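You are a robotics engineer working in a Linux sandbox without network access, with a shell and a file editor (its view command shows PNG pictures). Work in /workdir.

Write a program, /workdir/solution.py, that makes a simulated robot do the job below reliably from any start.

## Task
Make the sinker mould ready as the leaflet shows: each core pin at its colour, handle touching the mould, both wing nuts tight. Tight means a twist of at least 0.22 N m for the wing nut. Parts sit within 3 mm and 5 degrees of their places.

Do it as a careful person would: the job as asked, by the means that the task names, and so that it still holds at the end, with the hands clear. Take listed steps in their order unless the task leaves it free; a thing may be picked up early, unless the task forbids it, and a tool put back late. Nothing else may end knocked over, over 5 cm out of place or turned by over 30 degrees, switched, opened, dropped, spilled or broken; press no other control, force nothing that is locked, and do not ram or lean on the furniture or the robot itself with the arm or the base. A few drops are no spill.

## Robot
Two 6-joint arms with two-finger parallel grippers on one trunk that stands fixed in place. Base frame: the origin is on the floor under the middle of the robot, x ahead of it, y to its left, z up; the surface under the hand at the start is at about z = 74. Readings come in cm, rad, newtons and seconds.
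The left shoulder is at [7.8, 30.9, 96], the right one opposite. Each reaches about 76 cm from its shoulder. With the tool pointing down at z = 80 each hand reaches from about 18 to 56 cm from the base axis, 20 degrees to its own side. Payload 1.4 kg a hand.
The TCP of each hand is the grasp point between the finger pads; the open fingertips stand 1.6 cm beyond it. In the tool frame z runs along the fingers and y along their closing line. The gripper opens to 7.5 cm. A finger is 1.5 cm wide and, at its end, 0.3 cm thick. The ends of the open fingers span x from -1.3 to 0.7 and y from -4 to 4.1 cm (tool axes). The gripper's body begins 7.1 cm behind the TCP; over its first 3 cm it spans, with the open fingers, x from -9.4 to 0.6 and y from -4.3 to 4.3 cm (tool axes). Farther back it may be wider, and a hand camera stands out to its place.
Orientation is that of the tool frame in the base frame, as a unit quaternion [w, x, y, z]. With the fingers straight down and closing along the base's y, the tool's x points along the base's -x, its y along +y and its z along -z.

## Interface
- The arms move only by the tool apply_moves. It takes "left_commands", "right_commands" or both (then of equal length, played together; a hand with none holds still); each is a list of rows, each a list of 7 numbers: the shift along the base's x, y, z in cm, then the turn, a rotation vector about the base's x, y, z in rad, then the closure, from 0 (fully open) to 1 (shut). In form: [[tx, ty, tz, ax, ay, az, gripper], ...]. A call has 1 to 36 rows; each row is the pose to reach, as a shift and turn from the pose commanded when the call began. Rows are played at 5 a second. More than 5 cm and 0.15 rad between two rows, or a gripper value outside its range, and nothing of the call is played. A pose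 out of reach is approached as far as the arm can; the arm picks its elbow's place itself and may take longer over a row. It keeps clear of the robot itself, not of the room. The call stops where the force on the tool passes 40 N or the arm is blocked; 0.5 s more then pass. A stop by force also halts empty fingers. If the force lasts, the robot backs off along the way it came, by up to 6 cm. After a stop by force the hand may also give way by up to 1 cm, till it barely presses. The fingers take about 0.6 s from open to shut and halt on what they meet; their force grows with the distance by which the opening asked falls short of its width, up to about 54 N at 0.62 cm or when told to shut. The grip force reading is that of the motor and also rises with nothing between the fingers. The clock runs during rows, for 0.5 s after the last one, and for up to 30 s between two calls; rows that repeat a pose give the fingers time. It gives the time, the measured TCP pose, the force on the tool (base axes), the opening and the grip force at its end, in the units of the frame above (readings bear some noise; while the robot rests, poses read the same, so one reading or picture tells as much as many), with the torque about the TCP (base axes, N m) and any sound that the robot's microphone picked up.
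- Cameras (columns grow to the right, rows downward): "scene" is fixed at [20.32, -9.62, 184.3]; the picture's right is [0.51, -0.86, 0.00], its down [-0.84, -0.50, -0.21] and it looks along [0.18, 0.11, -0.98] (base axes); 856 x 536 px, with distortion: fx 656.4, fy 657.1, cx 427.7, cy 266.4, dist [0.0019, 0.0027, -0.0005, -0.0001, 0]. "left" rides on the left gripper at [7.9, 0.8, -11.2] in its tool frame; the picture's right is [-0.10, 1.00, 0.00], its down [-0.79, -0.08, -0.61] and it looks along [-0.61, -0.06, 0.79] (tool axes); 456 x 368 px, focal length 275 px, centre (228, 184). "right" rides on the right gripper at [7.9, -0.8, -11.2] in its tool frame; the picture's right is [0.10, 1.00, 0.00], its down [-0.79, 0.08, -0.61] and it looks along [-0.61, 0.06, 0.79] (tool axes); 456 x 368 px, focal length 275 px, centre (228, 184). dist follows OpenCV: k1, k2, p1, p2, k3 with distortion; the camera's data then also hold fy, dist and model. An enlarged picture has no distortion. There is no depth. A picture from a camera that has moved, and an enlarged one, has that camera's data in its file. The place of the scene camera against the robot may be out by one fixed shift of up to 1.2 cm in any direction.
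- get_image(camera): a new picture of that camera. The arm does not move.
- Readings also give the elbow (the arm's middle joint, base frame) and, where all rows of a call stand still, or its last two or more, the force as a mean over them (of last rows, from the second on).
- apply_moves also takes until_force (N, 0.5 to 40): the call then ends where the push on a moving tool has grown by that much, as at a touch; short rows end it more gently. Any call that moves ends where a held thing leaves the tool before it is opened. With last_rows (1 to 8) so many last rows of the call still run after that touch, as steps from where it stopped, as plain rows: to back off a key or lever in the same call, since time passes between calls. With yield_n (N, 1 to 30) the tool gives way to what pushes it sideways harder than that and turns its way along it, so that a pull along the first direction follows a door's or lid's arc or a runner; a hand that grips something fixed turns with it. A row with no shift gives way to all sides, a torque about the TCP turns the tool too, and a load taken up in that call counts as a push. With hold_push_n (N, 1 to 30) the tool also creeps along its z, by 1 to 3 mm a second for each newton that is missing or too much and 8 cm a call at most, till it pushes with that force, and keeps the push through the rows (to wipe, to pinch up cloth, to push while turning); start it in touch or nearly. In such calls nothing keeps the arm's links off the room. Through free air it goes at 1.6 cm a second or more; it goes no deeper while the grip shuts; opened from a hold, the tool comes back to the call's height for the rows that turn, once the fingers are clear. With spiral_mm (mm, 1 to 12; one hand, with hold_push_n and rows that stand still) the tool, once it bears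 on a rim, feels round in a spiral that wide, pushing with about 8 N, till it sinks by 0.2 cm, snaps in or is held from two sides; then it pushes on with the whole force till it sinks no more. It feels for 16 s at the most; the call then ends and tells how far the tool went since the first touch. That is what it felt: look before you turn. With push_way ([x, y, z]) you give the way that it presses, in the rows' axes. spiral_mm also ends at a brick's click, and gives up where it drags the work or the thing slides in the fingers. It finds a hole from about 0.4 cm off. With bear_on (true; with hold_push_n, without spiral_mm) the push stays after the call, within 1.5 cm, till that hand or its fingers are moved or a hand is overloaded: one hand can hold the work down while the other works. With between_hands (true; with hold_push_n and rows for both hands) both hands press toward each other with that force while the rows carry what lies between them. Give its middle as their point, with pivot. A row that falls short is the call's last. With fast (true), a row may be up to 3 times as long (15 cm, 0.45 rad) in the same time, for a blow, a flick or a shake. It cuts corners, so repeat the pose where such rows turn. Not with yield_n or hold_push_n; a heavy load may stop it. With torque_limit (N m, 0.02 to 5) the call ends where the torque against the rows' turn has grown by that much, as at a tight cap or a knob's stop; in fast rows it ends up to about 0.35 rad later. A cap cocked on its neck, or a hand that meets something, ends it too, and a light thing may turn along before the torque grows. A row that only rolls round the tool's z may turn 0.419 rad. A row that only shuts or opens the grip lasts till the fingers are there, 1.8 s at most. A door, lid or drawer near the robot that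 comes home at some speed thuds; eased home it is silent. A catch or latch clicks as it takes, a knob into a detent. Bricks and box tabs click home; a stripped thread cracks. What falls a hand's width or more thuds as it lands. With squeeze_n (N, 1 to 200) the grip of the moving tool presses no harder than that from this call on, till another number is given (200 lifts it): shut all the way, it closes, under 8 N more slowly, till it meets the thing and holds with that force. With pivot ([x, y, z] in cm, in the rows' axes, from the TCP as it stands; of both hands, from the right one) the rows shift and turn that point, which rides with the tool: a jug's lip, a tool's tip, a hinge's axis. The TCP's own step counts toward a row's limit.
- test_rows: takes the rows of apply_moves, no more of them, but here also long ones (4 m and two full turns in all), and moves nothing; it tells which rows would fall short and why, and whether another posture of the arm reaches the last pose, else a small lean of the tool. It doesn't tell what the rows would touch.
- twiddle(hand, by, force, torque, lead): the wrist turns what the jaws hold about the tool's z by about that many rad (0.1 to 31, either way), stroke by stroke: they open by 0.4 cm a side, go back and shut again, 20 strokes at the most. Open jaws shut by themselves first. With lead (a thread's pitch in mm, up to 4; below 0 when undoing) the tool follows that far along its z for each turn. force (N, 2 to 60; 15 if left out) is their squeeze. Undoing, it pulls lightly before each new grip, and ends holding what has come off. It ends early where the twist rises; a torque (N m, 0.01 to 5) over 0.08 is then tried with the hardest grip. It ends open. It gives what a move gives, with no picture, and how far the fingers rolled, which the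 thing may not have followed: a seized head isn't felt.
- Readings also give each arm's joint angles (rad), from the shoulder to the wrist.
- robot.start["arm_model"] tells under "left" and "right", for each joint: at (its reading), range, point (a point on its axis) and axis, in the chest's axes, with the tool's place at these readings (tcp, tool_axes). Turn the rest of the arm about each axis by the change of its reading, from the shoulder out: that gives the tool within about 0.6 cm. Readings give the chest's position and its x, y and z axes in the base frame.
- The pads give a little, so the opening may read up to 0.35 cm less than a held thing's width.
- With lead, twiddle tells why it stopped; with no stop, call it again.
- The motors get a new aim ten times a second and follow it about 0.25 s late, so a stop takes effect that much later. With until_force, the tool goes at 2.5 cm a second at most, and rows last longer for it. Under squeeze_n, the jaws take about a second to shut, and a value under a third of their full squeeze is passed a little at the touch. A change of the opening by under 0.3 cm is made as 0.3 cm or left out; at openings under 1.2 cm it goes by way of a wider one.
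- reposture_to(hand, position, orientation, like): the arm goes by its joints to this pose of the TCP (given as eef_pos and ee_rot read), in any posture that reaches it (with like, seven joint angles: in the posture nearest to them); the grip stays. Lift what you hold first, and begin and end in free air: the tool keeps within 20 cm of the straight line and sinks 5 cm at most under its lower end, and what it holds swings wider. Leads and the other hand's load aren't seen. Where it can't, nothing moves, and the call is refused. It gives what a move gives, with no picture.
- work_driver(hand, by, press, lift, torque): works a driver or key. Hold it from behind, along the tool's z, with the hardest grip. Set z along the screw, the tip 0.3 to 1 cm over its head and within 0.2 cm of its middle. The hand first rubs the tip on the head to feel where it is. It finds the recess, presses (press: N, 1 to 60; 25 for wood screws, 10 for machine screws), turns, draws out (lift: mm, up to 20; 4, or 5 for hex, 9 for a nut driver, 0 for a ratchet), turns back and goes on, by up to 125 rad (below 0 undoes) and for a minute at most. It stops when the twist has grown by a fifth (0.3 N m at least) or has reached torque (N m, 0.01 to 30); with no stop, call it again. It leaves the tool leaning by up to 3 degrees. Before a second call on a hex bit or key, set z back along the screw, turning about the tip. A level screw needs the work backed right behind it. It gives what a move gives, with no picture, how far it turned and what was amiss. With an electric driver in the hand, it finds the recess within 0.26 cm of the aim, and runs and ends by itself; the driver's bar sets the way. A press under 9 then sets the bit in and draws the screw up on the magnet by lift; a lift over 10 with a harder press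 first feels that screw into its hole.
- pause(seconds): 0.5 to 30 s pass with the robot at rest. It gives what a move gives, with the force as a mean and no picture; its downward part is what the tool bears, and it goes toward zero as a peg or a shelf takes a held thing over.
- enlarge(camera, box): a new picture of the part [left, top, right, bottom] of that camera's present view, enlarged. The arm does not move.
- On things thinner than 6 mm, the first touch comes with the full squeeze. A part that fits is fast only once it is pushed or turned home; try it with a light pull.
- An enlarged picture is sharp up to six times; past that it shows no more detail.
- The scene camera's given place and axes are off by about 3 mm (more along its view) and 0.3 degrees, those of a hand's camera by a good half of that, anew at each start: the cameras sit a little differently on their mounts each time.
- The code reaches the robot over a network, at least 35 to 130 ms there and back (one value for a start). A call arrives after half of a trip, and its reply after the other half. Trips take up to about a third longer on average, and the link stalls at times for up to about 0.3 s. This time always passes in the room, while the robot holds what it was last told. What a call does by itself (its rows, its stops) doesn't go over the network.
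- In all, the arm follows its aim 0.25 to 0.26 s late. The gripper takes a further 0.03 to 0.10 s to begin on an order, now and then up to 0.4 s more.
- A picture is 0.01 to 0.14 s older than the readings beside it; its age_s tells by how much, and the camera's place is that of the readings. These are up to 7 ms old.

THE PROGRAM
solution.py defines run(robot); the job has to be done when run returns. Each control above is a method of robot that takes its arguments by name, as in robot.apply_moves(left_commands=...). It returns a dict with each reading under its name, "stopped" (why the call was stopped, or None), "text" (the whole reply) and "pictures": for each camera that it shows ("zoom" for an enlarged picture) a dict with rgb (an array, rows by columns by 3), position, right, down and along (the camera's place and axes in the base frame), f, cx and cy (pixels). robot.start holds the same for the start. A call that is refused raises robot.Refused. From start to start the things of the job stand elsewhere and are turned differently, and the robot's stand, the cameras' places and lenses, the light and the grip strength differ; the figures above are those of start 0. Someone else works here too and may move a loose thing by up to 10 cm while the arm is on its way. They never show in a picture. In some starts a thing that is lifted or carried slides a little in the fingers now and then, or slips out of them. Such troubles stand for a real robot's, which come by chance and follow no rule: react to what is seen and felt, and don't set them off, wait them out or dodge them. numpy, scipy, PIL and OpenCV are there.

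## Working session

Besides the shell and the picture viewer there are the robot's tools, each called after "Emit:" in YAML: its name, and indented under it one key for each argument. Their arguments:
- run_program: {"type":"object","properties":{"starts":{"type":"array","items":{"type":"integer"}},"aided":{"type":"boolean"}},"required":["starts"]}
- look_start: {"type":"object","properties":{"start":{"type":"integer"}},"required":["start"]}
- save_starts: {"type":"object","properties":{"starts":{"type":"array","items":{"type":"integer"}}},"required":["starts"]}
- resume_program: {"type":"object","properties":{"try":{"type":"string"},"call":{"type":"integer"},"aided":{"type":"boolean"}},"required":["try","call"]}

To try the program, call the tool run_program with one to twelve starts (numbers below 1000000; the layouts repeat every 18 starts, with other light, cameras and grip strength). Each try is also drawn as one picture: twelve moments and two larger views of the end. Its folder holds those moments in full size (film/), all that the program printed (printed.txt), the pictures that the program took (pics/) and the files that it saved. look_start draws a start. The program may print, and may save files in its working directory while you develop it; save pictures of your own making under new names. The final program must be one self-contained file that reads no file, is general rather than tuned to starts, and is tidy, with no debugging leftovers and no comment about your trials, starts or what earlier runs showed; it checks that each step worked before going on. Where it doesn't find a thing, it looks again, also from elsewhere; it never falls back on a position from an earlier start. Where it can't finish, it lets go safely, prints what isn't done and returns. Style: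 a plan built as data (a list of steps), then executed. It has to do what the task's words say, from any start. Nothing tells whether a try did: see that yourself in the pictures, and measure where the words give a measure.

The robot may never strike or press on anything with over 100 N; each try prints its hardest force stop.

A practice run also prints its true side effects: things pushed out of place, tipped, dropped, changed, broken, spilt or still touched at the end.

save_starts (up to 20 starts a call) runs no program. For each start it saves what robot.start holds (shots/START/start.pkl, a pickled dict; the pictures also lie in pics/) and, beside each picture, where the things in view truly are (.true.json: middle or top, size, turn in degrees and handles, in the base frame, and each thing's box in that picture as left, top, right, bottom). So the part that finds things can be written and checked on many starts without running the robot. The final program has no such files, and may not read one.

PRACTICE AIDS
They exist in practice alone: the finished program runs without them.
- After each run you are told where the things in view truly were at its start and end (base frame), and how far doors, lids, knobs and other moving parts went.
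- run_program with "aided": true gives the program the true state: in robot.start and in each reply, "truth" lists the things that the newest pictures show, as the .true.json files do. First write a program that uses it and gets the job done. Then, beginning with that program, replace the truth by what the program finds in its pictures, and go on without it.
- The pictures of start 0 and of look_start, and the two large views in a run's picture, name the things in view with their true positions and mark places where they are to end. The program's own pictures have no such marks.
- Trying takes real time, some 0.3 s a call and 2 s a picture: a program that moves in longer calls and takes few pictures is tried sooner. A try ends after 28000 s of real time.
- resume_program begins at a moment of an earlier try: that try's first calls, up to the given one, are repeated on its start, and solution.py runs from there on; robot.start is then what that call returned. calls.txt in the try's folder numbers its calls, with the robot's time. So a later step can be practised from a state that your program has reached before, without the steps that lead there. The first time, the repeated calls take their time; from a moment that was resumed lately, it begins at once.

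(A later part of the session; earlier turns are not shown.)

```bash
cd /workdir/dev; cat p00_head.py p10_geom.py p20_arm.py p30_vision.py
```

```text
"""Makes the sinker mould ready as its leaflet shows: dowels, core pins, top, washers, wing nuts.

The hand cameras fit models of the things to their edges. The same fits correct the arms' joint readings, and
friction in the joints is met with short pulses. Lengths are in cm, angles in rad unless marked."""

import copy
import functools
import itertools
import math
from collections import namedtuple

import cv2
import numpy as np
from scipy.spatial import ConvexHull
from scipy.spatial.transform import Rotation

import math

import cv2
import numpy as np

# ---------------------------------------------------------------- geometry

EX, EY, EZ = np.eye(3)
rad, deg = math.radians, math.degrees


def vec(*a):
    return np.array(a, float)


def norm(v):
    return float(np.linalg.norm(v))


def unit(v):
    v = np.asarray(v, float)
    return v / np.maximum(np.linalg.norm(v, axis=-1, keepdims=True), 1e-12)


def rot(v):
    """Rotation matrix of a rotation vector."""
    return cv2.Rodrigues(np.asarray(v, float))[0]


def rotvec(R):
    """Rotation vector of a rotation matrix."""
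    w = vec(R[2, 1] - R[1, 2], R[0, 2] - R[2, 0], R[1, 0] - R[0, 1]) / 2
    s, c = norm(w), (np.trace(R[:3, :3]) - 1) / 2
    if c < -0.9:
        return cv2.Rodrigues(np.ascontiguousarray(R[:3, :3]))[0].ravel()
    return w * (math.atan2(s, c) / s if s > 1e-12 else 1.0)


def frame(p=(0, 0, 0), R=None):
    T = np.eye(4)
    T[:3, 3] = p
    if R is not None:
        T[:3, :3] = R[:3, :3]
    return T


def inv(T):
    return frame(-T[:3, :3].T @ T[:3, 3], T[:3, :3].T)


def apply(T, P):
    return np.asarray(P, float) @ T[:3, :3].T + T[:3, 3]


def flat(x, y, z, yaw):
    return frame((x, y, z), rot(EZ * yaw))


def yaw_of(T):
    return math.atan2(T[1, 0], T[0, 0])


def tilt_of(T):
    return math.acos(np.clip(T[2, 2], -1, 1))


def wrap(a, period=2 * math.pi):
    return (a + period / 2) % period - period / 2


def nudge(T, d):
    """T shifted by d[:3] and turned by d[3:] about its own origin, both in the outer frame's axes."""
    return frame(T[:3, 3] + d[:3], rot(d[3:]) @ T[:3, :3])


def gap(A, B):
    """The nudge that takes B to A."""
    return np.r_[A[:3, 3] - B[:3, 3], rotvec(A[:3, :3] @ B[:3, :3].T)]


def turn_between(a, b):
    """Smallest rotation that takes direction a to direction b."""
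    w = np.cross(a, b)
    return rot(unit(w) * math.atan2(norm(w), float(np.dot(a, b))))
# ---------------------------------------------------------------- arm kinematics

DOWN = np.diag([-1.0, 1.0, -1.0])
SIDE = {'left': 1, 'right': -1}
UPPER, FORE, WRIST, TOOL = 26.4, vec(24.5, 0, 6), 7.4, vec(4.4, 0, 16.63)


def shoulder(hand):
    return vec(6, 30 * SIDE[hand], 96)


def forward(hand, q):
    """Tool frame and the six joint axes (point, direction) for joint angles q."""
    p, R, axes = shoulder(hand), np.eye(3), []
    links = ((vec(0, 0, 0), EZ), (vec(2, 0, 0), EY), (UPPER * EZ, EY), (FORE, EY), (-WRIST * EZ, EX), (vec(0, 0, 0), -EZ))
    for angle, (link, axis) in zip(q, links):
        p = p + R @ link
        axes.append((p, R @ axis))
        R = R @ rot(axis * angle)
    R = R @ DOWN
    return frame(p + R @ TOOL, R), axes


def inverse(hand, T):
    """Joint angles for a tool frame, and the stretch of the arm in cm (51.6 when straight)."""
    W = T[:3, 3] - T[:3, :3] @ TOOL - shoulder(hand)
    swing = math.atan2(W[1], W[0])
    Q = rot(-EZ * swing) @ T[:3, :3]
    pitch, side = math.atan2(Q[0, 2], -Q[2, 2]), math.asin(np.clip(Q[1, 2], -1, 1))
    r, h = math.hypot(W[0], W[1]) - 2 - WRIST * math.sin(pitch), W[2] + WRIST * math.cos(pitch)
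    span, fore = math.hypot(r, h), norm(FORE)
    up = math.atan2(h, r) + math.acos(np.clip((UPPER ** 2 + span ** 2 - fore ** 2) / (2 * UPPER * span), -1, 1))
    rise = math.atan2(h - UPPER * math.sin(up), r - UPPER * math.cos(up)) - math.atan2(FORE[2], FORE[0])
    Q = (rot(-EY * pitch) @ rot(EX * side) @ DOWN).T @ Q
    q2 = math.pi / 2 - up
    return vec(swing, q2, -rise - q2, rise - pitch, side, math.atan2(Q[1, 0], Q[0, 0])), span


def jacobian(hand, q):
    T, axes = forward(hand, q)
    return np.array([np.r_[np.cross(a, T[:3, 3] - p), a] for p, a in axes]).T


def gravity(hand, q, payload):
    """Rough torques of the arm's weight on the joints, in N m."""
    T, axes = forward(hand, q)
    p = [point for point, _ in axes]
    masses = (((p[1] + p[2]) / 2, 1.2, 1), ((p[2] + p[3]) / 2, 1.0, 2), ((p[3] + p[4]) / 2, 0.45, 3), (p[4], 0.35, 4),
              (apply(T, (-4.4, 0, -10)), 0.75, 5), (T[:3, 3], payload, 5))
    moments = [sum(m * (at - point) for at, m, link in masses if link >= j) for j, point in enumerate(p)]
    return np.array([0.0981 * (m[0] * a[1] - m[1] * a[0]) for m, (_, a) in zip(moments, axes)])


def posed(hand, x, y, z, heading=0.0, lean=0.0, roll=0.0):
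    """A tool frame from a place (y counts to the hand's own side) and three angles in degrees."""
    s = SIDE[hand]
    return frame((x, s * y, z), rot(EZ * rad(s * heading)) @ rot(-EY * rad(lean)) @ rot(EZ * rad(s * roll)) @ DOWN)
# ---------------------------------------------------------------- model-based vision

# What an edge looks like from outside to inside, over the channels red, green, blue, yellowness, colourfulness.
ANY, BRIGHT, DARK = np.zeros(5), vec(0.6, 0.6, 0.6, 0, 0), vec(-0.6, -0.6, -0.6, 0, 0)
BRASS, GREY, COLOUR = vec(0, 0, 0, 1, 0), vec(0, 0, 0.5, -1, -0.5), vec(0, 0, 0, 0, 1)


class Solid:
    """A convex piece. With a look, its outline counts as an edge of the shape."""

    def __init__(self, points, look=None):
        self.points, self.look = np.asarray(points, float), look
        self.planes = np.unique(np.round(ConvexHull(self.points).equations, 4), axis=0)
        self.middle = (self.points.max(0) + self.points.min(0)) / 2
        self.radius = np.linalg.norm(self.points - self.middle, axis=1).max()

    def blocks(self, eye, ray, far, grow):
        """Which of the rays from the eye enter the piece before they are `far` long."""
        to = self.middle - eye
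        hit = to @ to - (ray @ to) ** 2 < (self.radius + abs(grow)) ** 2
        if hit.any():
            rate = ray[hit] @ self.planes[:, :3].T
            t = (grow - self.planes[:, 3] - self.planes[:, :3] @ eye) / np.where(abs(rate) < 1e-9, 1e-9, rate)
            enter, leave = np.where(rate < 0, t, -1e9).max(1), np.where(rate >= 0, t, 1e9).min(1)
            hit[hit] = (enter < leave) & (enter < far[hit]) & (leave > 0)
        return hit

    def distance(self, P):
        """A lower bound of the points' distances from the piece, below 0 inside it."""
        return (P @ self.planes[:, :3].T + self.planes[:, 3]).max(-1)


def box(x, y, z, look=None):
    return Solid([(a, b, c) for a in x for b in y for c in z], look)


def turned(profile, at=(0, 0, 0), axis=EZ, look=None, n=32):
    """A body of revolution from (height, radius) pairs."""
    R = turn_between(EZ, axis)
    angles = np.arange(n) * 2 * math.pi / n
    return Solid([at + R @ vec(r * math.cos(a), r * math.sin(a), h) for h, r in profile for a in angles], look)


def line(a, b, faces, inward=(0, 0, 0), look=ANY, weight=1.0, step=0.3):
    """Edge samples as rows: point, tangent, the normals of two faces, the inward side, look, weight."""
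    a, b = np.array(a, float), np.array(b, float)
    n = max(2, round(norm(b - a) / step))
    return [np.r_[a + (b - a) * (i + 0.5) / n, unit(b - a), faces[0], faces[-1], inward, look, weight] for i in range(n)]


def ring(middle, r, look=ANY, weight=1.0, n=20, normal=EZ, long=None):
    rows = []
    for a in (np.arange(n) + 0.5) * 2 * math.pi / n:
        c, s = math.cos(a), math.sin(a)
        if long is None or abs(c) > 0.5:
            out, along = vec(r * c, (long or r) * s, 0), vec(-r * s, (long or r) * c, 0)
            rows.append(np.r_[middle + out, unit(along), normal, normal, -out, look, weight])
    return rows


class Shape:
    """A rigid thing: convex pieces, and edges marked on them."""

    def __init__(self, solids, marks=()):
        self.solids, self.marks = solids, np.array(marks).reshape(-1, 21)
        self.points = np.vstack([s.points for s in solids])
        self.radius = np.linalg.norm(self.points, axis=1).max()

    def blocks(self, T, eye, P, grow):
        ray = (P - eye) @ T[:3, :3]
        far, eye = np.linalg.norm(ray, axis=1), apply(inv(T), eye)
        return np.any([s.blocks(eye, ray / far[:, None], far - 0.05, grow) for s in self.solids], axis=0)

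    def distances(self, T, P, limit=2.0):
        """The points' distances from the shape, up to a limit."""
        P, result = apply(inv(T), P), np.full(len(P), limit)
        for s in self.solids:
            near = ((P - s.middle) ** 2).sum(1) < (s.radius + limit) ** 2
            if near.any():
                result[near] = np.minimum(result[near], s.distance(P[near]))
        return result


class View:
    """A picture, with the camera's frame in whatever frame the fit is made."""

    def __init__(self, picture, camera):
        self.rgb, self.f, self.centre = picture['rgb'], picture['f'], vec(picture['cx'], picture['cy'])
        self.camera = camera
        self.size = vec(*self.rgb.shape[1::-1])
        c = cv2.GaussianBlur(self.rgb.astype(np.float32), (0, 0), 0.8)
        r, g, b = cv2.split(c)
        wood = float(np.clip(np.median((g[::8, ::8] + 1) / (b[::8, ::8] + 1)), 1.3, 2.0))
        self.channels = [r, g, b, 1.5 * (g - wood * b), np.maximum(np.maximum(r, g), b) - np.minimum(np.minimum(r, g), b)]

    def moved(self, camera):
        other = copy.copy(self)
        other.camera = camera
        return other

    def project(self, P):
        X = apply(inv(self.camera), P)
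        return self.centre + self.f * X[..., :2] / np.maximum(X[..., 2:], 0.1)

    def ray(self, pixel):
        pixel = np.asarray(pixel, float)
        return np.concatenate([(pixel - self.centre) / self.f, np.ones(pixel.shape[:-1] + (1,))], -1) @ self.camera[:3, :3].T

    def on_level(self, pixel, z):
        ray, eye = self.ray(pixel), self.camera[:3, 3]
        return eye + ray * (z - eye[2]) / np.minimum(ray[..., 2:], -1e-3)

    def inside(self, pixel, margin=3):
        return ((pixel > margin) & (pixel < self.size - margin)).all(-1)

    def feature(self, look):
        return sum(float(w) * c for w, c in zip(look, self.channels))

    def sample(self, pixel):
        """The channels at an array (a, b, 2) of picture points."""
        at = (pixel - 0.5).astype(np.float32)
        return np.stack([cv2.remap(c, at, None, cv2.INTER_LINEAR, borderMode=cv2.BORDER_REPLICATE) for c in self.channels], -1)


def outline(view, solid, T, spacing=4.0):
    """Points on a convex piece's outline, with the picture's inward normals there."""
    u = view.project(apply(T, solid.points))
    hull = cv2.convexHull(u.astype(np.float32), returnPoints=False).ravel()
    hull = np.r_[hull, hull[0]]
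    side = np.diff(u[hull], axis=0)
    run = np.r_[0, np.cumsum(np.linalg.norm(side, axis=1) + 1e-9)]
    count = int(np.clip(run[-1] / spacing, 12, 140))
    s = (np.arange(count) + 0.5) * run[-1] / count
    i = np.searchsorted(run, s) - 1
    t = ((s - run[i]) / (run[i + 1] - run[i]))[:, None]
    return solid.points[hull[i]] * (1 - t) + solid.points[hull[i + 1]] * t, unit(side[i])[:, ::-1] * (-1, 1)


def edges(view, shape, T, others=()):
    """The shape's edge points that show: in its own frame, with picture normals, looks and weights."""
    eye = view.camera[:3, 3]
    own_eye = apply(inv(T), eye)
    found = [np.zeros((0, 11))]
    if len(shape.marks):
        M = shape.marks
        back = unit(own_eye - M[:, :3])
        M = M[np.maximum((back * M[:, 6:9]).sum(1), (back * M[:, 9:12]).sum(1)) > 0.12]
        M = M[~shape.blocks(T, eye, apply(T, M[:, :3]), -0.06)]
        u, along, inward = (view.project(apply(T, M[:, :3] + 0.01 * d)) for d in (0, M[:, 3:6], M[:, 12:15]))
        n = unit(along - u)[:, ::-1] * (1, -1)
        found.append(np.c_[M[:, :3], n * np.where((n * (inward - u)).sum(1) < 0, -1, 1)[:, None], M[:, 15:]])
    for solid in shape.solids:
        if solid.look is not None:
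            P, n = outline(view, solid, T)
            free = np.ones(len(P), bool)
            for other in shape.solids:
                if other is not solid:
                    far = np.linalg.norm(P - own_eye, axis=1) + (1e3 if other.look is solid.look else 0.05)
                    free &= ~other.blocks(own_eye, unit(P - own_eye), far, 0.02)
            found.append(np.c_[P, n, np.tile(solid.look, (len(P), 1)), np.ones(len(P))][free])
    E = np.vstack(found)
    E = E[view.inside(view.project(apply(T, E[:, :3])))]
    for other, frame_of_other in others:
        E = E[~other.blocks(frame_of_other, eye, apply(T, E[:, :3]), 0.07)]
    return E


def contrast(slope, look):
    """How strongly the slopes (point, step, channel) show edges of the points' looks."""
    signed = np.maximum((slope * look[:, None]).sum(-1), 0)
    return np.where(look.any(1)[:, None], signed, np.linalg.norm(slope[..., :3], axis=-1))


def seek(view, u, n, look, reach):
    """For each edge point, the offset along its normal to the best edge within reach, and that edge's strength."""
    step = max(0.5, reach / 12)
    k = np.arange(-reach - 2 * step, reach + 2.01 * step, step)
    along = n[:, ::-1] * (1, -1)
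    profile = sum(view.sample(u[:, None] + k[None, :, None] * n[:, None] + j * along[:, None]) for j in (-1.5, 0, 1.5)) / 3
    m = contrast(profile[:, 2:] - profile[:, :-2], look) / math.sqrt(2 * step)
    k = k[2:-2]
    a, b, c = m[:, :-2], m[:, 1:-1], m[:, 2:]
    score = (b > a) * (b >= c) * b * np.exp(-0.5 * (k / (0.7 * reach)) ** 2)
    best = np.arange(len(u)), score.argmax(1)
    a, b, c = a[best], b[best], c[best]
    return k[best[1]] + step * np.clip(0.5 * (a - c) / np.minimum(a - 2 * b + c, -1e-6), -0.5, 0.5), b * (score[best] > 0)


def motion(view, T, E):
    """How far each edge point moves along its normal, in pixels, for a nudge of T."""
    P = apply(T, E[:, :3])
    X = apply(inv(view.camera), P)
    g = np.c_[E[:, 3:5], -(E[:, 3:5] * X[:, :2]).sum(1) / X[:, 2]] * (view.f / X[:, 2:]) @ view.camera[:3, :3].T
    return np.c_[g, np.cross(P - T[:3, 3], g)]


Fit = namedtuple('Fit', 'T quality count information pull')


def fit(views, shape, T, spread, others=(), reaches=(8, 5, 3, 2, 2), start=None):
    """Fits the shape's pose to the views. spread is the covariance of the nudge from T that is thought likely.

    quality is the share of the edge points that found an edge where they belong; information and pull are the
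    normal equations of the pictures alone, for a nudge of the fitted pose."""
    prior, expected = np.linalg.inv(spread), T
    T = T if start is None else start
    for reach in reaches:
        seen = []
        for view in views:
            E = edges(view, shape, T, others)
            if len(E):
                u = view.project(apply(T, E[:, :3]))
                offset, strength = seek(view, u, E[:, 3:5], E[:, 5:10], reach)
                seen.append((view, E, u + offset[:, None] * E[:, 3:5], strength))
        if not seen:
            return Fit(expected, 0.0, 0, np.zeros((6, 6)), np.zeros(6))
        strength = np.concatenate([s[3] for s in seen])
        weight = np.concatenate([s[1][:, 10] for s in seen])
        for _ in range(4):
            r = np.concatenate([((m - view.project(apply(T, E[:, :3]))) * E[:, 3:5]).sum(1) for view, E, m, _ in seen])
            J = np.vstack([motion(view, T, E) for view, E, _, _ in seen])
            w = weight * np.minimum(strength / 12, 1) / (1 + (r / (0.35 * reach)) ** 2) ** 2 * min(1, 150 / len(r))
            H, g = J.T @ (J * w[:, None]), J.T @ (w * r)
            step = np.linalg.solve(H + prior, g + prior @ gap(expected, T))
            T, g = nudge(T, step), g - H @ step
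    good = (abs(r) < 0.5 * reaches[-1]) & (strength > 4)
    return Fit(T, float(weight @ good / weight.sum()), int(good.sum()), H, g)


def spread_of(shift, turn, R=np.eye(3)):
    """Covariance of a nudge from its standard deviations (cm, degrees) along the axes R."""
    S = np.zeros((6, 6))
    S[:3, :3] = R[:3, :3] @ np.diag(np.ones(3) * np.square(shift)) @ R[:3, :3].T
    S[3:, 3:] = R[:3, :3] @ np.diag(np.ones(3) * np.square(np.radians(turn))) @ R[:3, :3].T
    return S


def slide(view, shape, T, reach, others=(), step=1.0):
    """The pose, shifted across the view by up to reach pixels, at which the shape's edges match best, and a score."""
    E = edges(view, shape, T, others)
    if len(E) < 8:
        return T, 0.0
    E = E[np.linspace(0, len(E) - 1, min(len(E), 120)).astype(int)]
    u = view.project(apply(T, E[:, :3]))
    k = np.arange(-reach, reach + 0.01, step)
    grid = np.stack(np.meshgrid(k, k), -1).reshape(-1, 2)
    at, across = u[:, None] + grid, E[:, None, 3:5] * max(1.0, 0.75 * step)
    score = E[:, 10] @ np.minimum(contrast(view.sample(at + across) - view.sample(at - across), E[:, 5:10]), 30) / E[:, 10].sum()
    best = (score * (1 - 0.1 * (grid ** 2).sum(1) / reach ** 2)).argmax()
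    depth = apply(inv(view.camera), apply(T, E[:, :3]))[:, 2].mean()
    return nudge(T, np.r_[view.camera[:3, :2] @ grid[best] * depth / view.f, 0, 0, 0]), float(score[best])
```

```bash
cd /workdir/dev; cat p40_shapes.py p50_cell.py
```

```text
# ---------------------------------------------------------------- the things (cm)
# Boards and mould: x along the length to the robot's right, y away from the robot, z up.

TABLE, BOARD, BLOCK = 74.0, 1.2, 3.0
GROOVES = (np.arange(6) - 2.5) * 3.0
HOLES = {side: vec(-9.8 * s, 1.6, 0) for side, s in SIDE.items()}
STUDS = {side: vec(-11.4 * s, -0.6, 0) for side, s in SIDE.items()}
STUD_TOP, TOP_THICK, WASHER_THICK = 3.3, 1.4, 0.4
SHAFTS = {'red': 0.115, 'yellow': 0.16, 'blue': 0.21}
ORANGE = vec(0.7, -0.2, -0.7, 0, 0)


def label_place(i):
    return vec(GROOVES[i], -6.8, -2.18)


def make_mould():
    """The origin is the middle of the block's upper face."""
    solids = [box((-12.8, 12.8), (-2.8, 2.8), (-2.2, 0)), box((-14, 14), (-7.8, 3.4), (-BLOCK, -2.2)),
              box((-8.97, 8.97), (-5.19, -4.21), (-2.2, -0.83))]
    marks = line((-13.7, -7.75, -2.33), (13.7, -7.75, -2.33), [EZ], weight=0.3)
    marks += line((-12.7, -2.8, -2.18), (12.7, -2.8, -2.18), [-EY], weight=0.3)
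    for y in (-5.19, -4.21):
        marks += line((-8.9, y, -0.83), (8.9, y, -0.83), [EZ], weight=0.3, step=0.45)
    for side, s in (('left', -1), ('right', 1)):
        solids.append(turned([(0, 0.4), (STUD_TOP - 0.2, 0.4), (STUD_TOP, 0.29)], STUDS[side], n=16))
        marks += line((12.8 * s, -2.8, 0), (12.8 * s, 2.8, 0), [EZ, s * EX], -s * EX, BRIGHT, step=0.2)
        marks += line((12.8 * s, -2.8, -0.1), (12.8 * s, -2.8, -2.1), [-EY, s * EX])
        marks += line((14 * s, -7.4, -2.33), (14 * s, 2.9, -2.33), [EZ], weight=0.3)
        marks += ring(HOLES[side], 0.516, DARK, n=24) + ring(STUDS[side] + STUD_TOP * EZ, 0.29, weight=0.5, n=16)
        for a, b in zip([-12.8, *(GROOVES + 0.5)], [*(GROOVES - 0.5), 12.8]):
            marks += line((a, 2.8 * s, 0), (b, 2.8 * s, 0), [EZ, s * EY], -s * EY, BRIGHT, step=0.25)
        for i in range(6):
            at = label_place(i)
            marks += line(at + (1.28 * s, -0.5, 0), at + (1.28 * s, 0.5, 0), [EZ], -s * EX, COLOUR, step=0.2)
            marks += line(at + (-1, 0.745 * s, 0), at + (1, 0.745 * s, 0), [EZ], -s * EY, COLOUR, step=0.25)
    return Shape(solids, marks)


def make_top():
    """The origin is the middle of the lower face."""
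    h, marks = TOP_THICK, line((-12.8, -2.8, 0), (12.8, -2.8, 0), [-EY], weight=0.5)
    for side, s in (('left', -1), ('right', 1)):
        marks += line((12.8 * s, -2.8, h), (12.8 * s, 2.8, h), [EZ, s * EX], step=0.2)
        marks += line((12.8 * s, -2.8, 0), (12.8 * s, 2.8, 0), [s * EX], weight=0.5)
        marks += line((-12.8, 2.8 * s, h), (12.8, 2.8 * s, h), [EZ, s * EY])
        marks += line((12.8 * s, -2.8, 0.1), (12.8 * s, -2.8, h - 0.1), [-EY, s * EX], step=0.2)
        marks += ring(HOLES[side] + h * EZ, 0.537) + ring(STUDS[side] + h * EZ, 0.467)
        marks += line((9 * s, -2.8, 0.68), (9 * s, -2.8, 1.1), [-EY], -s * EX, ORANGE, step=0.1)
        marks += line((-8.8, -2.8, 0.89 + 0.31 * s), (8.8, -2.8, 0.89 + 0.31 * s), [-EY], -s * EZ, ORANGE)
    for x in GROOVES:
        marks += ring(vec(x, 0, h), 0.67, weight=0.5)
    return Shape([box((-12.8, 12.8), (-2.8, 2.8), (0, h))], marks)


def make_board(x, y):
    marks = []
    for s in (-1, 1):
        marks += line((-x, y * s, 1.12), (x, y * s, 1.12), [EZ], -s * EY, BRIGHT, step=0.4)
        marks += line((x * s, -y, 1.12), (x * s, y, 1.12), [EZ], -s * EX, BRIGHT, step=0.4)
    return [box((-x, x), (-y, y), (0, BOARD))], marks


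SLOTS = [frame(((i - 2.5) * 3.6, -2.9, 2.85), turn_between(EZ, EY)) for i in range(6)]
HOLDERS = [vec(x, 7.2, BOARD) for x in (-4, 4)]
WASHER_PEGS = [vec(x, -4.5, 2.1) for x in (-10, -5)]
TOP_REST = frame((0, 4.5, 2.2))


def make_pin_board():
    solids, marks = make_board(12, 9.5)
    for y0, y1, z, slot in ((0.9, 1.5, 3.0, 0.3), (-5.72, -5.12, 2.5, 0.85)):
        for i in range(7):
            a, b = max(-10.8, (i - 3.5) * 3.6 + slot), min(10.8, (i - 2.5) * 3.6 - slot)
            solids.append(box((a, b), (y0, y1), (BOARD, z)))
            marks += line((a, y0, z), (b, y0, z), [EZ], weight=0.5) + line((a, y1, z), (b, y1, z), [EZ], weight=0.5)
    for at in HOLDERS:
        solids.append(turned([(0, 1.1), (0.78, 1.1)], at, n=16))
        marks += ring(at + 0.78 * EZ, 1.09, weight=0.5) + ring(at + 0.78 * EZ, 0.555)
    return Shape(solids, marks)


def make_clamp_board():
    solids, marks = make_board(13.5, 8.5)
    solids += [turned([(BOARD, 0.35), (top, 0.35)], vec(x, -4.5, 0), n=8) for x, top in ((-10, 2.4), (-5, 2.4), (2, 1.95), (9.5, 1.95))]
    solids += [box((x - 0.5, x + 0.5), (1.0, 8.0), (BOARD, 2.2)) for x in (-6, 6)]
    return Shape(solids, marks)


def make_pin(r):
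    """The origin is the handle's shoulder, and z runs along the shaft."""
    return Shape([turned([(-3.1, 0.47), (-2.8, 0.72), (-0.2, 0.72), (0, 0.52)], look=COLOUR, n=24),
                  turned([(0, r), (6.0, r), (6.3, 0.7 * r)], look=GREY, n=12)])


def make_nut():
    """The origin is the middle of the lower face, and x runs along the wings."""
    wing = [(0.7, 0.25), (1.14, 0.25), (1.96, 1.04), (2.06, 1.27), (1.95, 1.72), (1.76, 1.9), (1.53, 1.88), (0.7, 1.1)]
    hub = turned([(0, 0.8), (0.04, 0.83), (1.04, 0.83), (1.08, 0.8)], look=BRASS)
    wings = [Solid([(s * x, y, z) for x, z in wing for y in (-0.16, 0.16)], BRASS) for s in (-1, 1)]
    return Shape([hub] + wings, ring(1.08 * EZ, 0.43, n=24) + ring(0 * EZ, 0.46, n=24, normal=-EZ))


FINGER = np.array([(1.6, -0.62, 0.275), (-1.14, -2.65, 0.75), (-5.5, -4.7, 2.5), (-7.1, -5.6, 2.6)])  # z, back edge, thickness
FINGER_FRONT = 0.61


@functools.lru_cache(64)
def make_gripper(width):
    """Fingers and body in the tool frame."""
    solids = [box((-9.4, 0.6), (-6.5, 6.5), (-13, -6.4))]
    for s in (-1, 1):
        cuts = [[(x, s * (width / 2 + y), z) for x in (back, FINGER_FRONT) for y in (0, thick)] for z, back, thick in FINGER]
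        solids += [Solid(cuts[0] + cuts[1], DARK), Solid(cuts[1] + cuts[2], DARK), Solid(cuts[2] + cuts[3])]
    return Shape(solids)


@functools.lru_cache(64)
def gripper_skin(width):
    """Points all over the hand, its camera and wrist, each with the extra room that it wants."""
    points = []
    for z in np.r_[np.arange(1.6, -1.2, -0.25), np.arange(-1.5, -7, -0.6)]:
        back, thick = (np.interp(-z, -FINGER[:, 0], FINGER[:, i]) for i in (1, 2))
        for x in np.linspace(back, FINGER_FRONT, int((FINGER_FRONT - back) / (0.25 if z > -1.2 else 0.6)) + 2):
            points += [(x, s * (width / 2 + y), z, 0) for s in (-1, 1) for y in (0, thick)]
    for xs, ys, zs in (((-9.4, 0.6), (-5.5, 5.5), (-10, -7.1)), ((6.6, 9.2), (-2, 2), (-12.7, -9.9)), ((-9, 0), (-4, 4), (-26, -14))):
        points += [(x, y, z, 0.5) for x in np.linspace(*xs, 6) for y in np.linspace(*ys, 6) for z in zs]
    return np.array(points)


MOULD, TOP, PIN_BOARD, CLAMP_BOARD, NUT = make_mould(), make_top(), make_pin_board(), make_clamp_board(), make_nut()
PINS = {colour: make_pin(r) for colour, r in SHAFTS.items()}
DOWEL = Shape([turned([(-1.4, 0.41), (-1.17, 0.5), (1.17, 0.5), (1.4, 0.41)], look=BRASS)],
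              ring(1.4 * EZ, 0.41, weight=0.7) + ring(-1.4 * EZ, 0.41, weight=0.7, normal=-EZ))
WASHER = Shape([turned([(-0.2, 1.1), (0.2, 1.1)], look=ANY)], ring(0.2 * EZ, 0.44) + ring(-0.2 * EZ, 0.44, normal=-EZ))
# ---------------------------------------------------------------- arms and their calibration

LOWEST = np.radians([-100, -60, -70, -80, -80, -110])
HIGHEST = np.radians([100, 100, 80, -9, 80, 110])
STIFFNESS = vec(60, 60, 60, 7.5, 7.5, 7.5)
FRICTION = np.radians([0.9, 1.75, 1.0, 0.72, 0.85, 0.68])
PULSE_GAIN = vec(1.0, 0.9, 0.65, 0.62, 0.65, 0.61)
PULSE_SCATTER = np.radians([0.08, 0.15, 0.2, 0.12, 0.07, 0.08])
BACKLASH = np.radians([0.15, 0.04, 0, 0.08, 0.15, 0.18])
SAG = np.radians([0, 0.07, 0.2, 0.4, 0, 0])
WANDER = rad(0.06)
JAWS = 7.5


class Trouble(Exception):
    """A step did not come off."""


class Belief:
    """A Kalman filter over the errors of both arms and the places of the fixtures."""

    def __init__(self):
        self.x, self.P = np.zeros(0), np.zeros((0, 0))

    def add(self, values, sigma):
        n = len(self.x)
        self.x, self.P = np.r_[self.x, values], np.pad(self.P, (0, len(values)))
        self.P[n:, n:] = np.diag(np.square(sigma))
        return slice(n, len(self.x))

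    def fade(self, part, keep, sigma):
        self.x[part] *= keep
        self.P[part] *= keep
        self.P[:, part] *= keep
        self.loosen(part, sigma * math.sqrt(1 - keep ** 2))

    def loosen(self, part, sigma):
        self.P[part, part] += np.eye(part.stop - part.start) * np.square(sigma)

    def update(self, model, fitted):
        """model() gives where a thing should appear and how that moves with the state; fitted is where it did."""
        soften = np.linalg.inv(np.eye(6) + fitted.information @ spread_of(0.012, 0.04))
        H, pull, before = soften @ fitted.information, soften @ fitted.pull, self.x.copy()
        for _ in range(3):
            T, A = model()
            gain = self.P @ A.T @ np.linalg.inv(np.eye(6) + H @ A @ self.P @ A.T)
            self.x = before + gain @ (H @ (gap(fitted.T, T) + A @ (self.x - before)) + pull)
        P = self.P - gain @ H @ A @ self.P
        self.P = (P + P.T) / 2


def carried(offset):
    """Takes the nudge of a frame to that of a frame fixed to it at this offset."""
    A = np.eye(6)
    A[:3, 3:] = np.cross(np.eye(3), offset).T
    return A


def turned_by(R):
    return np.kron(np.eye(2), R[:3, :3])


class Arm:
    def __init__(self, robot, belief, hand):
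        self.robot, self.belief, self.hand = robot, belief, hand
        self.offset = belief.add(np.zeros(6), np.full(6, rad(2.2)))
        self.sag = belief.add(SAG, 0.4 * SAG + 1e-6)
        self.local = belief.add(np.zeros(6), np.full(6, WANDER))
        self.mount = belief.add(np.zeros(6), [0.18] * 3 + [rad(0.3)] * 3)
        self.closure, self.payload, self.slack = 0.0, 0.0, np.zeros(6)
        self.threshold = np.array([FRICTION, FRICTION])
        self.q = self.aim = None
        self.read(robot.start)
        picture = robot.start['pictures'][hand]
        U, _, V = np.linalg.svd(np.array([picture['right'], picture['down'], picture['along']]).T)
        self.lens = inv(forward(hand, self.q)[0]) @ frame(picture['position'], U @ V)

    # What the readings say.

    def read(self, reply):
        hand, s = self.hand, SIDE[self.hand]
        j, (w, x, y, z) = reply[hand + '_joint angles'], reply[hand + '_ee_rot']
        q = vec(-s * j[0], j[1], j[3] - math.pi / 2, j[4] - math.pi / 2, s * (j[5] - math.pi / 2), -s * j[6])
        T = frame(reply[hand + '_eef_pos'], Rotation.from_quat([x, y, z, w]).as_matrix())
        J, weight = jacobian(hand, q), 1 / np.repeat([0.005, 0.0008], 3) ** 2
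        q = q + np.linalg.solve(J.T @ (J * weight[:, None]) + np.eye(6) / 0.0004 ** 2, J.T @ (weight * gap(T, forward(hand, q)[0])))
        if self.q is not None:
            step = q - self.q
            self.slack = np.clip(self.slack - step, -BACKLASH, BACKLASH)
            self.belief.fade(self.local, math.exp(-math.sqrt(norm(step) / 0.2)), WANDER)
            self.belief.loosen(self.offset, rad(0.02) * math.sqrt(norm(step)))
        self.q, self.width, self.load = q, reply[hand + '_gripper_width'], gravity(hand, q, self.payload)
        self.force, self.torque, self.reply = vec(*reply[hand + '_force']), vec(*reply[hand + '_wrist_torque']), reply
        return reply

    def error(self, load=None):
        x = self.belief.x
        return x[self.offset] + x[self.sag] * (self.load if load is None else load) + x[self.local]

    def tool(self):
        """Where the tool truly is."""
        return forward(self.hand, self.q + self.error() + self.slack)[0]

    def joints_for(self, T):
        """The joint readings at which the tool truly is at T."""
        q = inverse(self.hand, T)[0]
        return q - self.error(gravity(self.hand, q, self.payload))

    def eye(self):
        """The camera in the tool frame."""
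        return nudge(self.lens, self.belief.x[self.mount])

    def camera(self):
        return self.tool() @ self.eye()

    def camera_slope(self):
        """The camera's frame, and its nudge for a change of the belief."""
        tool, A = self.tool(), np.zeros((6, len(self.belief.x)))
        camera = tool @ self.eye()
        J = carried(camera[:3, 3] - tool[:3, 3]) @ jacobian(self.hand, self.q + self.error())
        A[:, self.offset], A[:, self.sag], A[:, self.local], A[:, self.mount] = J, J * self.load, J, turned_by(tool)
        return camera, A

    # Pictures.

    def picture(self):
        self.wide = View(self.robot.get_image(camera=self.hand)['pictures'][self.hand], self.camera())
        return self.wide

    def zoom(self, at, size):
        """An enlarged picture that spans size cm round a point."""
        view = self.wide.moved(self.camera())
        half = view.size * np.clip(size * view.f / norm(at - view.camera[:3, 3]) / view.size[1], 1 / 6, 0.8) / 2
        middle = np.clip(view.project(at), half, view.size - half)
        reply = self.robot.enlarge(camera=self.hand, box=[int(round(v)) for v in (*(middle - half), *(middle + half))])
        return View(reply['pictures']['zoom'], self.camera())

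    def gripper(self):
        return make_gripper(round(self.width, 2)), self.tool()

    def check_mount(self, view):
        """Corrects the camera's place on the hand from where the fingers show."""
        shape, eye = self.gripper()[0], self.eye()
        view = view.moved(eye)

        def model():
            A = np.zeros((6, len(self.belief.x)))
            A[:, self.mount] = -carried(-eye[:3, 3])
            return eye @ inv(self.eye()), A

        A = model()[1]
        fitted = fit([view], shape, np.eye(4), A @ self.belief.P @ A.T + spread_of(0.02, 0.05), start=slide(view, shape, np.eye(4), 8)[0])
        if fitted.quality > 0.6:
            self.belief.update(model, fitted._replace(information=fitted.information / 4, pull=fitted.pull / 4))

    # Motion.

    def offset_for(self, force, torque=(0, 0, 0), q=None):
        """How far the joints are aimed past their places for the tool to exert a force (N) and a torque (N m)."""
        return jacobian(self.hand, self.q if q is None else q).T @ np.r_[np.asarray(force) / 100, torque] / STIFFNESS

    def holding(self, q):
        """The aim that leaves the joints at rest at q."""
        return q + self.offset_for(EZ * 9.81 * self.payload, q=q) if self.payload else q

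    def resync(self):
        """Sets the robot's commanded pose, which can't be read, to a known one. The hand must be in free air."""
        self.aim = np.clip(self.holding(self.q), LOWEST, HIGHEST)
        T = forward(self.hand, self.aim)[0]
        x, y, z, w = Rotation.from_matrix(T[:3, :3]).as_quat()
        self.read(self.robot.reposture_to(hand=self.hand, position=T[:3, 3].tolist(), orientation=[w, x, y, z]))

    def play(self, aims, closures=None, **options):
        """Plays joint aims as rows. After a stop the commanded pose is taken to be where the arm is."""
        closures = [self.closure] * len(aims) if closures is None else closures
        for first in range(0, len(aims), 36):
            origin, rows = forward(self.hand, self.aim)[0], []
            for aim, closure in zip(aims[first:first + 36], closures[first:first + 36]):
                rows.append([*gap(forward(self.hand, aim)[0], origin).tolist(), float(closure)])
                self.aim, self.closure = aim, closure
            reply = self.read(self.robot.apply_moves(**{self.hand + '_commands': rows}, fast=True, **options))
            if reply['stopped']:
                self.aim = self.q
                return False
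        return True

    def follow(self, path):
        """Goes through joint angles, leading each joint by its friction."""
        aims, last = [], self.q
        for q in path:
            lead = np.clip((q - last) / rad(0.25), -1, 1) * FRICTION
            aims.append(self.holding(q) + lead)
            last = q
        return self.play(aims + [aims[-1]] * 2 + [self.holding(last)])

    def line_to(self, T, pace=1.2):
        """A straight move of the tool."""
        start = self.tool()
        way = gap(T, start)
        n = int(max(norm(way[:3]) / pace, norm(way[3:]) / (0.05 * pace))) + 1
        return self.follow([self.joints_for(nudge(start, way * (i + 1) / n)) for i in range(n)])

    def swing_to(self, *frames):
        """A move by the joints through these tool frames."""
        path = [self.q]
        for T in frames:
            a, b = path[-1], self.joints_for(T)
            way = gap(forward(self.hand, b)[0], forward(self.hand, a)[0])
            n = int(max(norm(way[:3]) / 3.5, norm(way[3:]) / 0.13, abs(b - a).max() / 0.13)) + 1
            path += [a + (b - a) * (i + 1) / n for i in range(n)]
        return self.follow(path[1:-1] + [0.3 * path[-2] + 0.7 * path[-1], path[-1]])

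    def pulse(self, step):
        """Makes the joints slip by small steps, and learns how much of a push that takes."""
        before, moving, way = self.q, abs(step) > 1e-6, (step > 0).astype(int)
        push = np.sign(step) * (self.threshold[way, range(6)] + np.minimum(abs(step) / PULSE_GAIN, abs(step) + rad(0.8)))
        self.play([self.holding(before) + push * moving] * 2 + [self.holding(before + step)])
        short = np.clip((step - (self.q - before)) * np.sign(step), -rad(0.4), rad(0.4))
        self.threshold[way, range(6)] += 0.35 * short * moving
        self.threshold = np.clip(self.threshold, 0.45 * FRICTION, 1.6 * FRICTION)

    def settle(self, T, point=(0, 0, 0), across=0.1, up=0.2, turn=1.5, tries=8):
        """Pulses till a point of the tool is where T puts it, within these tolerances (cm, cm, degrees)."""
        scale = 1 / np.r_[across, across, up, np.ones(3) * np.radians(turn)]
        for attempt in range(tries + 1):
            tool = self.tool()
            miss = scale * np.r_[apply(T, point) - apply(tool, point), gap(T, tool)[3:]]
            if max(norm(miss[:2]), abs(miss[2:]).max()) < 1 or attempt == tries:
                return attempt < tries
            J = scale[:, None] * (carried(tool[:3, :3] @ vec(*point)) @ jacobian(self.hand, self.q + self.error()))
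            size, options = (J ** 2).sum(0), []
            for use in itertools.product((0, 1), repeat=6):
                K = J * use
                step = np.linalg.solve(K.T @ K + np.diag(0.002 * size + 100), K.T @ miss)
                scatter = size @ (use * (PULSE_SCATTER + 0.1 * abs(step)) ** 2)
                options.append((norm(miss - K @ step) ** 2 + scatter + 1e3 * (not any(use)), step))
            step = min(options, key=lambda option: option[0])[1]
            self.pulse(step + (np.sign(step) * BACKLASH + self.slack) * (abs(step) > 1e-6))

    def grip(self, width, **options):
        self.closure = float(np.clip(1 - width / JAWS, 0, 1))
        return self.play([self.aim] * 3, **options)
```

```bash
cd /workdir/dev; cat p60_find.py p70_parts.py
```

```text
# ---------------------------------------------------------------- finding things

TABLE_COLOUR, WOOD, STEEL, SLATE = (110, 75, 55), (195, 160, 105), (150, 150, 150), (55, 62, 68)


def patch(x, y, z, colour, step=1.6):
    xs, ys = (np.linspace(a, b, max(1, round((b - a) / step))) for a, b in (x, y))
    return [(a, b, z, *colour) for a in xs for b in ys]


def surround(x, y, z):
    """Table top round a rectangle."""
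    return sum((patch(a, b, z, TABLE_COLOUR) for a, b in ((x, (y[0], y[0])), (x, (y[1], y[1])), ((x[0], x[0]), y), ((x[1], x[1]), y))), [])


def rim(x, y, z, colour):
    return [(*p[:3], *colour) for p in surround(x, y, z)]


SKETCHES = {
    'mould': patch((-11.5, 11.5), (-1.8, 1.8), 0, STEEL) + patch((-13, 13), (-5, -5), -2, SLATE) + surround((-15.5, 15.5), (-9.5, 6.5), -3)
    + patch((-13, -10), (-7, -6), -2.2, SLATE, 0.7) + patch((10, 13), (-7, -6), -2.2, SLATE, 0.7),
    'pin board': rim((-11, 11), (-8.5, 8.5), BOARD, WOOD) + patch((-9, 9), (4.5, 5), BOARD, WOOD) + surround((-13.3, 13.3), (-11, 11.5), 0),
    'clamp board': patch((-12.5, 12.5), (-7.5, -1), BOARD, WOOD, 2.2) + patch((-11.8, 11.8), (2.7, 6.3), 3.6, STEEL)
    + surround((-15, 15), (-10, 12), 0)}


def tone(rgb):
    """Brightness and two hues, on scales that the light does not change."""
    r, g, b = np.moveaxis(np.log(np.asarray(rgb, np.float32) + 12), -1, 0)
    return np.stack([0.5 * g, b - r, g - r], -1)


def sketch_search(view, hidden, sketch, z, taken):
    """The likeliest place of a fixture on the table, by a sketch of its colours, and its score."""
    sketch, step = np.array(sketch, float), 0.8
    xs, ys = np.arange(14, 94, step), np.arange(-80, 80, step)
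    want, layers, margin = tone(sketch[:, 3:]), {}, 24
    want -= want.mean(0)
    for level in np.unique(sketch[:, 2]):
        u = view.project(np.stack(np.broadcast_arrays(xs[:, None], ys, z + level), -1))
        shown = view.inside(u) * (cv2.remap(hidden, u.astype(np.float32), None, cv2.INTER_NEAREST) == 0)
        seen = tone(cv2.blur(view.sample(u)[..., :3], (2, 2))) * shown[..., None]
        layers[level] = np.dstack([seen, (seen ** 2).sum(-1), shown]).astype(np.float32)
    found, room = [], 1
    for T in taken:
        room = room * (np.hypot(xs[margin:-margin, None] - T[0, 3], ys[margin:-margin] - T[1, 3]) > 18)
    for yaw in np.radians(np.arange(-130, -49, 4)):
        cells = np.round(apply(flat(0, 0, 0, yaw), sketch[:, :3])[:, :2] / step).astype(int) + margin
        total = both = 0
        for (i, j), level, colour in zip(cells, sketch[:, 2], want):
            part = layers[level][i:len(xs) - 2 * margin + i, j:len(ys) - 2 * margin + j]
            total, both = total + part, both + np.dstack([part[..., :3] @ colour, part[..., 4:] * colour])
        n = np.maximum(total[..., 4], 1)
        together = both[..., 0] - (total[..., :3] * both[..., 1:]).sum(-1) / n
        score = (2 * together - 0.6 * (total[..., 3] - (total[..., :3] ** 2).sum(-1) / n)) / (want ** 2).sum() * room
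        i, j = np.unravel_index(score.argmax(), score.shape)
        found.append((float(score[i, j]), flat(xs[i + margin], ys[j + margin], z, yaw)))
    return max(found, key=lambda f: f[0])


def silhouette(view, shape, T, scale=1.0):
    """A mask of where the shape shows."""
    mask = np.zeros((view.size[::-1] * scale).astype(int), np.uint8)
    for solid in shape.solids:
        X = apply(inv(view.camera) @ T, solid.points)
        u = np.clip(view.centre + view.f * X[:, :2] / np.maximum(X[:, 2:], 0.3), -1e4, 1e4)
        cv2.fillConvexPoly(mask, cv2.convexHull(np.int32((u * scale - 0.5) * 8)), 1, cv2.LINE_8, 3)
    return mask


class Fixture:
    """Something that stands flat on the table, and whose place is part of the belief."""

    def __init__(self, belief, name, shape, z):
        self.belief, self.name, self.shape, self.z, self.found = belief, name, shape, z, False
        self.place = belief.add(np.zeros(3), [20, 20, 0.5])

    @property
    def T(self):
        x, y, yaw = self.belief.x[self.place]
        return flat(x, y, self.z, yaw)

    def forget(self, T):
        """Starts afresh from a rough place."""
        self.belief.fade(self.place, 0, vec(10, 10, 0.3))
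        self.belief.x[self.place] = T[0, 3], T[1, 3], yaw_of(T)

    def appearance(self, arm, assumed):
        """Where it should appear to the arm's camera, if that is drawn at an assumed frame; and its slope."""
        camera, A = arm.camera_slope()
        T, shift = self.T, assumed @ inv(camera)
        A = -carried(T[:3, 3] - camera[:3, 3]) @ A
        A[[0, 1, 5], range(self.place.start, self.place.stop)] = 1
        return shift @ T, turned_by(shift) @ A

    def measure(self, arm, views, others):
        """The best fit in pictures that the arm took from where it is."""
        camera = arm.camera()
        views = [view.moved(camera) for view in views]
        T, A = self.appearance(arm, camera)
        spread = A @ self.belief.P @ A.T + spread_of(0.03, 0.1)
        E = edges(views[0], self.shape, T, others)
        if len(E) < 40:
            return None
        J = motion(views[0], T, E)
        doubt = math.sqrt(((J @ spread) * J).sum(1).mean())
        fitted = fit(views, self.shape, T, spread, others, (4, 3, 2)) if doubt < 2 else None
        if fitted is None or fitted.quality < 0.7:
            reach = np.clip(3 * doubt, 8, 24)
            wider = spread + spread_of(0.1, 0.2)
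            start = slide(views[0], self.shape, T, reach, others, max(1.0, reach / 12))[0]
            start = fit(views[:1], self.shape, T, wider, others, (8, 6, 4, 3), start).T
            second = fit(views, self.shape, T, wider, others, (4, 3, 2), start)
            fitted = second if fitted is None or second.quality > fitted.quality + 0.03 else fitted
        return fitted

    def accept(self, arm, fitted):
        camera = arm.camera()
        self.belief.update(lambda: self.appearance(arm, camera), fitted)
        self.found = True


def spots(view, hidden, look):
    """Small patches of a look, as (strength, pixel)."""
    feature = np.clip(view.feature(look) + 60, 0, 255)
    feature = cv2.GaussianBlur(feature, (0, 0), 1.2) - cv2.medianBlur(feature.astype(np.uint8), 31)
    peaks = np.argwhere((feature >= cv2.dilate(feature, np.ones((13, 13)))) & (feature > 14) & (hidden == 0))
    return [(float(feature[i, j]), vec(j + 0.5, i + 0.5)) for i, j in peaks]


def match(view, shape, look, poses, reach, count):
    """Those of the poses, each shifted across the view by up to reach cm, whose silhouettes suit the picture best."""
    eye = view.camera[:3, 3]
    depth = float((poses[0][:3, 3] - eye) @ view.camera[:3, 2])
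    scale = min(1.0, 9 * depth / view.f)
    pad = int(9 * reach)
    feature = cv2.resize(view.feature(look), tuple((view.size * scale).astype(int)), interpolation=cv2.INTER_AREA)
    low = float(np.median(feature))
    feature = np.pad(np.clip(feature - low, 0, 0.6 * (feature.max() - low)), pad)
    ranked = []
    for T in poses:
        mask = silhouette(view, shape, T, scale)
        if mask.any():
            x, y, w, h = cv2.boundingRect(cv2.dilate(mask, np.ones((9, 9))))
            window = feature[y:y + h + 2 * pad, x:x + w + 2 * pad]
            covered = cv2.matchTemplate(window, mask[y:y + h, x:x + w].astype(np.float32), cv2.TM_CCORR)
            _, score, _, (i, j) = cv2.minMaxLoc(covered)
            shift = view.camera[:3, :2] @ vec(i - pad, j - pad) * depth / view.f / scale
            ranked.append((score / math.sqrt(mask.sum()), frame(T[:3, 3] + shift, T)))
    ranked.sort(key=lambda r: -r[0])
    return [T for _, T in ranked[:count]]
# ---------------------------------------------------------------- loose parts and how to hold them

FLIP = frame(R=rot(EX * math.pi))
SPINS = [frame(R=rot(EZ * a)) for a in np.radians(np.arange(0, 360, 15))]
PAINTS = {'red': vec(1, -1.5, 0.5, 0, 0), 'yellow': BRASS, 'blue': vec(-1, 0, 1, 0, 0)}

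# A pinch: the point between the pads and the closing direction in the part's frame, the width there,
# the depths to which the fingertips may pass that point, and a cost.
Pinch = namedtuple('Pinch', 'point closing width depths cost')
Kind = namedtuple('Kind', 'name shape look mass rests pinches')


def all_round(point, width, depths):
    return [Pinch(vec(*point), S[:3, 1], width, depths, 0) for S in SPINS]


def resting(shape, tilt, roll=0.0):
    """The shape's pose on a level surface at z = 0, tipped about its x axis and rolled about its z (degrees)."""
    R = rot(EX * rad(tilt)) @ rot(EZ * rad(roll))
    return frame((0, 0, -(shape.points @ R[2]).min()), R)


def top_pinches():
    pinches = []
    for slant in np.radians([0, 8, -8, 14, -14, 19, -19, 24, -24, 29, -29]):
        c, s = math.cos(slant), abs(math.sin(slant))
        depth = abs(2.8 * s - 0.7 * c) + 0.5 if slant else 0.55
        cost = 0.6 + 3 * abs(abs(slant) - rad(14)) if slant else 0
        pinches += [Pinch(vec(0, 0, 0.7), way * rot(EX * slant)[:, 1], 5.6 * c + 1.4 * s, (depth,), cost) for way in (-1, 1)]
    return pinches


def nut_pinches():
    hub = [Pinch(vec(0, 0, 0.65), way * rot(EZ * rad(a))[:, 1], 1.66, (0.55,), abs(a) / 60) for a in (0, 12, -12, 24, -24) for way in (-1, 1)]
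    tips = [Pinch(vec(0, 0, 1.27), way * rot(EZ * rad(a))[:, 0], 4.12, (0.9, 0.65, 0.42), 1.5 + abs(a) / 10) for a in (0, 8, -8) for way in (-1, 1)]
    return hub + tips


KINDS = {
    'dowel': Kind('dowel', DOWEL, BRASS, 0.02, [resting(DOWEL, 0), resting(DOWEL, 90)],
                  all_round((0, 0, 0.85), 1.0, (0.7, 0.42)) + all_round((0, 0, -0.85), 1.0, (0.7, 0.42))),
    'washer': Kind('washer', WASHER, GREY, 0.01, [resting(WASHER, 0)], all_round((0, 0, 0), 2.2, (0.6, 0.42, 0.2))),
    'nut': Kind('nut', NUT, BRASS, 0.02, [resting(NUT, *a) for a in ((0, 0), (90, 0), (90, 20), (90, -20), (128, 0))], nut_pinches()),
    'top': Kind('top', TOP, GREY, 0.54, [resting(TOP, 0)], top_pinches()),
    **{colour + ' pin': Kind('pin', shape, PAINTS[colour], 0.01, [resting(shape, 93)], all_round((0, 0, -1.35), 1.44, (0.65, 0.45)))
       for colour, shape in PINS.items()}}


class Part:
    def __init__(self, name, T, spread):
        self.name, self.kind = name, KINDS[name]
        self.shape, self.T, self.spread = self.kind.shape, T, spread
        self.home = False

    def middle(self):
        return apply(self.T, self.shape.solids[0].middle)


def tool_for(point, closing, lean, depth):
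    """The tool frame that holds a point between the pads, leaning about the closing direction.

    The lowest corner of the fingertips passes the point by depth."""
    down = unit(closing * closing[2] - EZ)
    z = rot(-closing * lean) @ down
    s, c = abs(math.sin(lean)), math.cos(lean)
    x = max(0.0, FINGER_FRONT - depth / (s + c)) * min(1.0, abs(lean) / rad(20))
    in_tool = vec(math.copysign(x, lean), 0, FINGER[0, 0] - (depth - (FINGER_FRONT - x) * s) / c)
    R = np.array([np.cross(closing, z), closing, z]).T
    return frame(point - R @ in_tool, R)


def way_out(T):
    """The steepest way up that leads along the fingers' faces."""
    return unit(EZ - T[:3, 1] * T[2, 1])


def shifted(T, by):
    return frame(T[:3, 3] + by, T)


def strain(arm, T):
    """How awkward a tool frame is for the arm; infinite where it can't take it."""
    q = inverse(arm.hand, T)[0]
    if q[2] < rad(-62):
        return math.inf
    q = q - arm.error()
    if (q < LOWEST + 0.05).any() or (q > HIGHEST - 0.02).any() or q[2] < rad(-55):
        return math.inf
    return (max(0, -32 - deg(q[2])) / 15) ** 2 + (tilt_of(T @ FLIP) / rad(35)) ** 2 + (q[5] / rad(110)) ** 4 + (q[4] / rad(50)) ** 2


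def clearance(T, width, things, floor=TABLE):
    """The least distance of the hand from the table and from (shape, frame) pairs."""
    skin = gripper_skin(round(width, 1))
    P = apply(T, skin[:, :3])
    least = P[:, 2] - floor
    low = P[:, 2] < TABLE + 9
    for shape, at in things:
        if norm(at[:3, 3] - T[:3, 3]) < shape.radius + 16:
            least[low] = np.minimum(least[low], shape.distances(at, P[low]))
    return float((least - skin[:, 3]).min())


def crowding(T, width, things, spare):
    """The cost of the hand's nearness to things, and the opening to use: the widest that has as much room."""
    options = []
    for extra in spare:
        opening = min(width + extra, JAWS)
        room = clearance(T, opening, things)
        options.append((math.inf if room < -0.04 else 3 * max(0.0, 0.4 - room) + 0.4 * (spare[0] - extra), opening))
        if room > 0.4:
            break
    return min(options)


Move = namedtuple('Move', 'cost arm pick width opening goal release')
HOVER = 3.5


def placings(arm, held, goals, width, things):
    """The best of the goal frames for a part held so (its frame in the tool's): cost, goal, opening to let go."""
    ranked = []
    for i, (goal, cost) in enumerate(goals):
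        T = goal @ inv(held)
        cost += strain(arm, T)
        if cost < math.inf and T[2, 2] < -0.55:
            ranked.append((cost + (math.inf if strain(arm, shifted(T, 0.6 * HOVER * EZ)) == math.inf else 0), i, T))
    best = (math.inf, None, None)
    for cost, i, T in sorted(ranked, key=lambda r: r[:2]):
        if cost >= best[0]:
            break
        crowd, opening = crowding(T, width, things, (1.4, 0.8))
        if cost + crowd < best[0]:
            best = (cost + crowd, goals[i][0], opening)
    return best


def best_move(arms, kind, pose, goals, things, bound=math.inf):
    """The cheapest way for one of the arms to take a part from its pose to one of the (frame, cost) goals."""
    picks = []
    for pinch in kind.pinches:
        closing = pose[:3, :3] @ pinch.closing
        if abs(closing[2]) > 0.65:
            continue
        for lean in np.radians([-35, -25, -12, 0, 8, 16, 24, 30, 36, 42]):
            for rank, depth in enumerate(pinch.depths):
                T = tool_for(apply(pose, pinch.point), closing, lean, depth)
                for arm in arms:
                    cost = strain(arm, T) + pinch.cost + 0.5 * rank
                    if cost < bound and T[2, 2] < -0.6:
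                        picks.append((cost, len(picks), arm, T, pinch))
    best, known = None, {}
    for cost, _, arm, T, pinch in sorted(picks, key=lambda p: p[:2]):
        if cost >= bound:
            break
        held = inv(T) @ pose
        key = (arm.hand, pinch.width, *np.round(held[:3, :3] if kind.name == 'top' else held[:3, 2], 2).ravel(), *np.round(held[:3, 3], 1))
        if key not in known:
            known[key] = placings(arm, held, goals, pinch.width, things), held
        cost += known[key][0][0]
        if cost >= bound or strain(arm, shifted(T, HOVER * way_out(T))) == math.inf:
            continue
        if clearance(T, pinch.width + 0.2, [(kind.shape, pose)], 0) < -0.02:
            continue
        crowd, opening = crowding(T, pinch.width, things, (2.4, 1.7, 1.1))
        if cost + crowd < bound:
            (_, goal, release), like = known[key]
            bound = cost + crowd
            best = Move(bound, arm, T, pinch.width, opening, goal @ inv(like) @ held, release)
    return best
```

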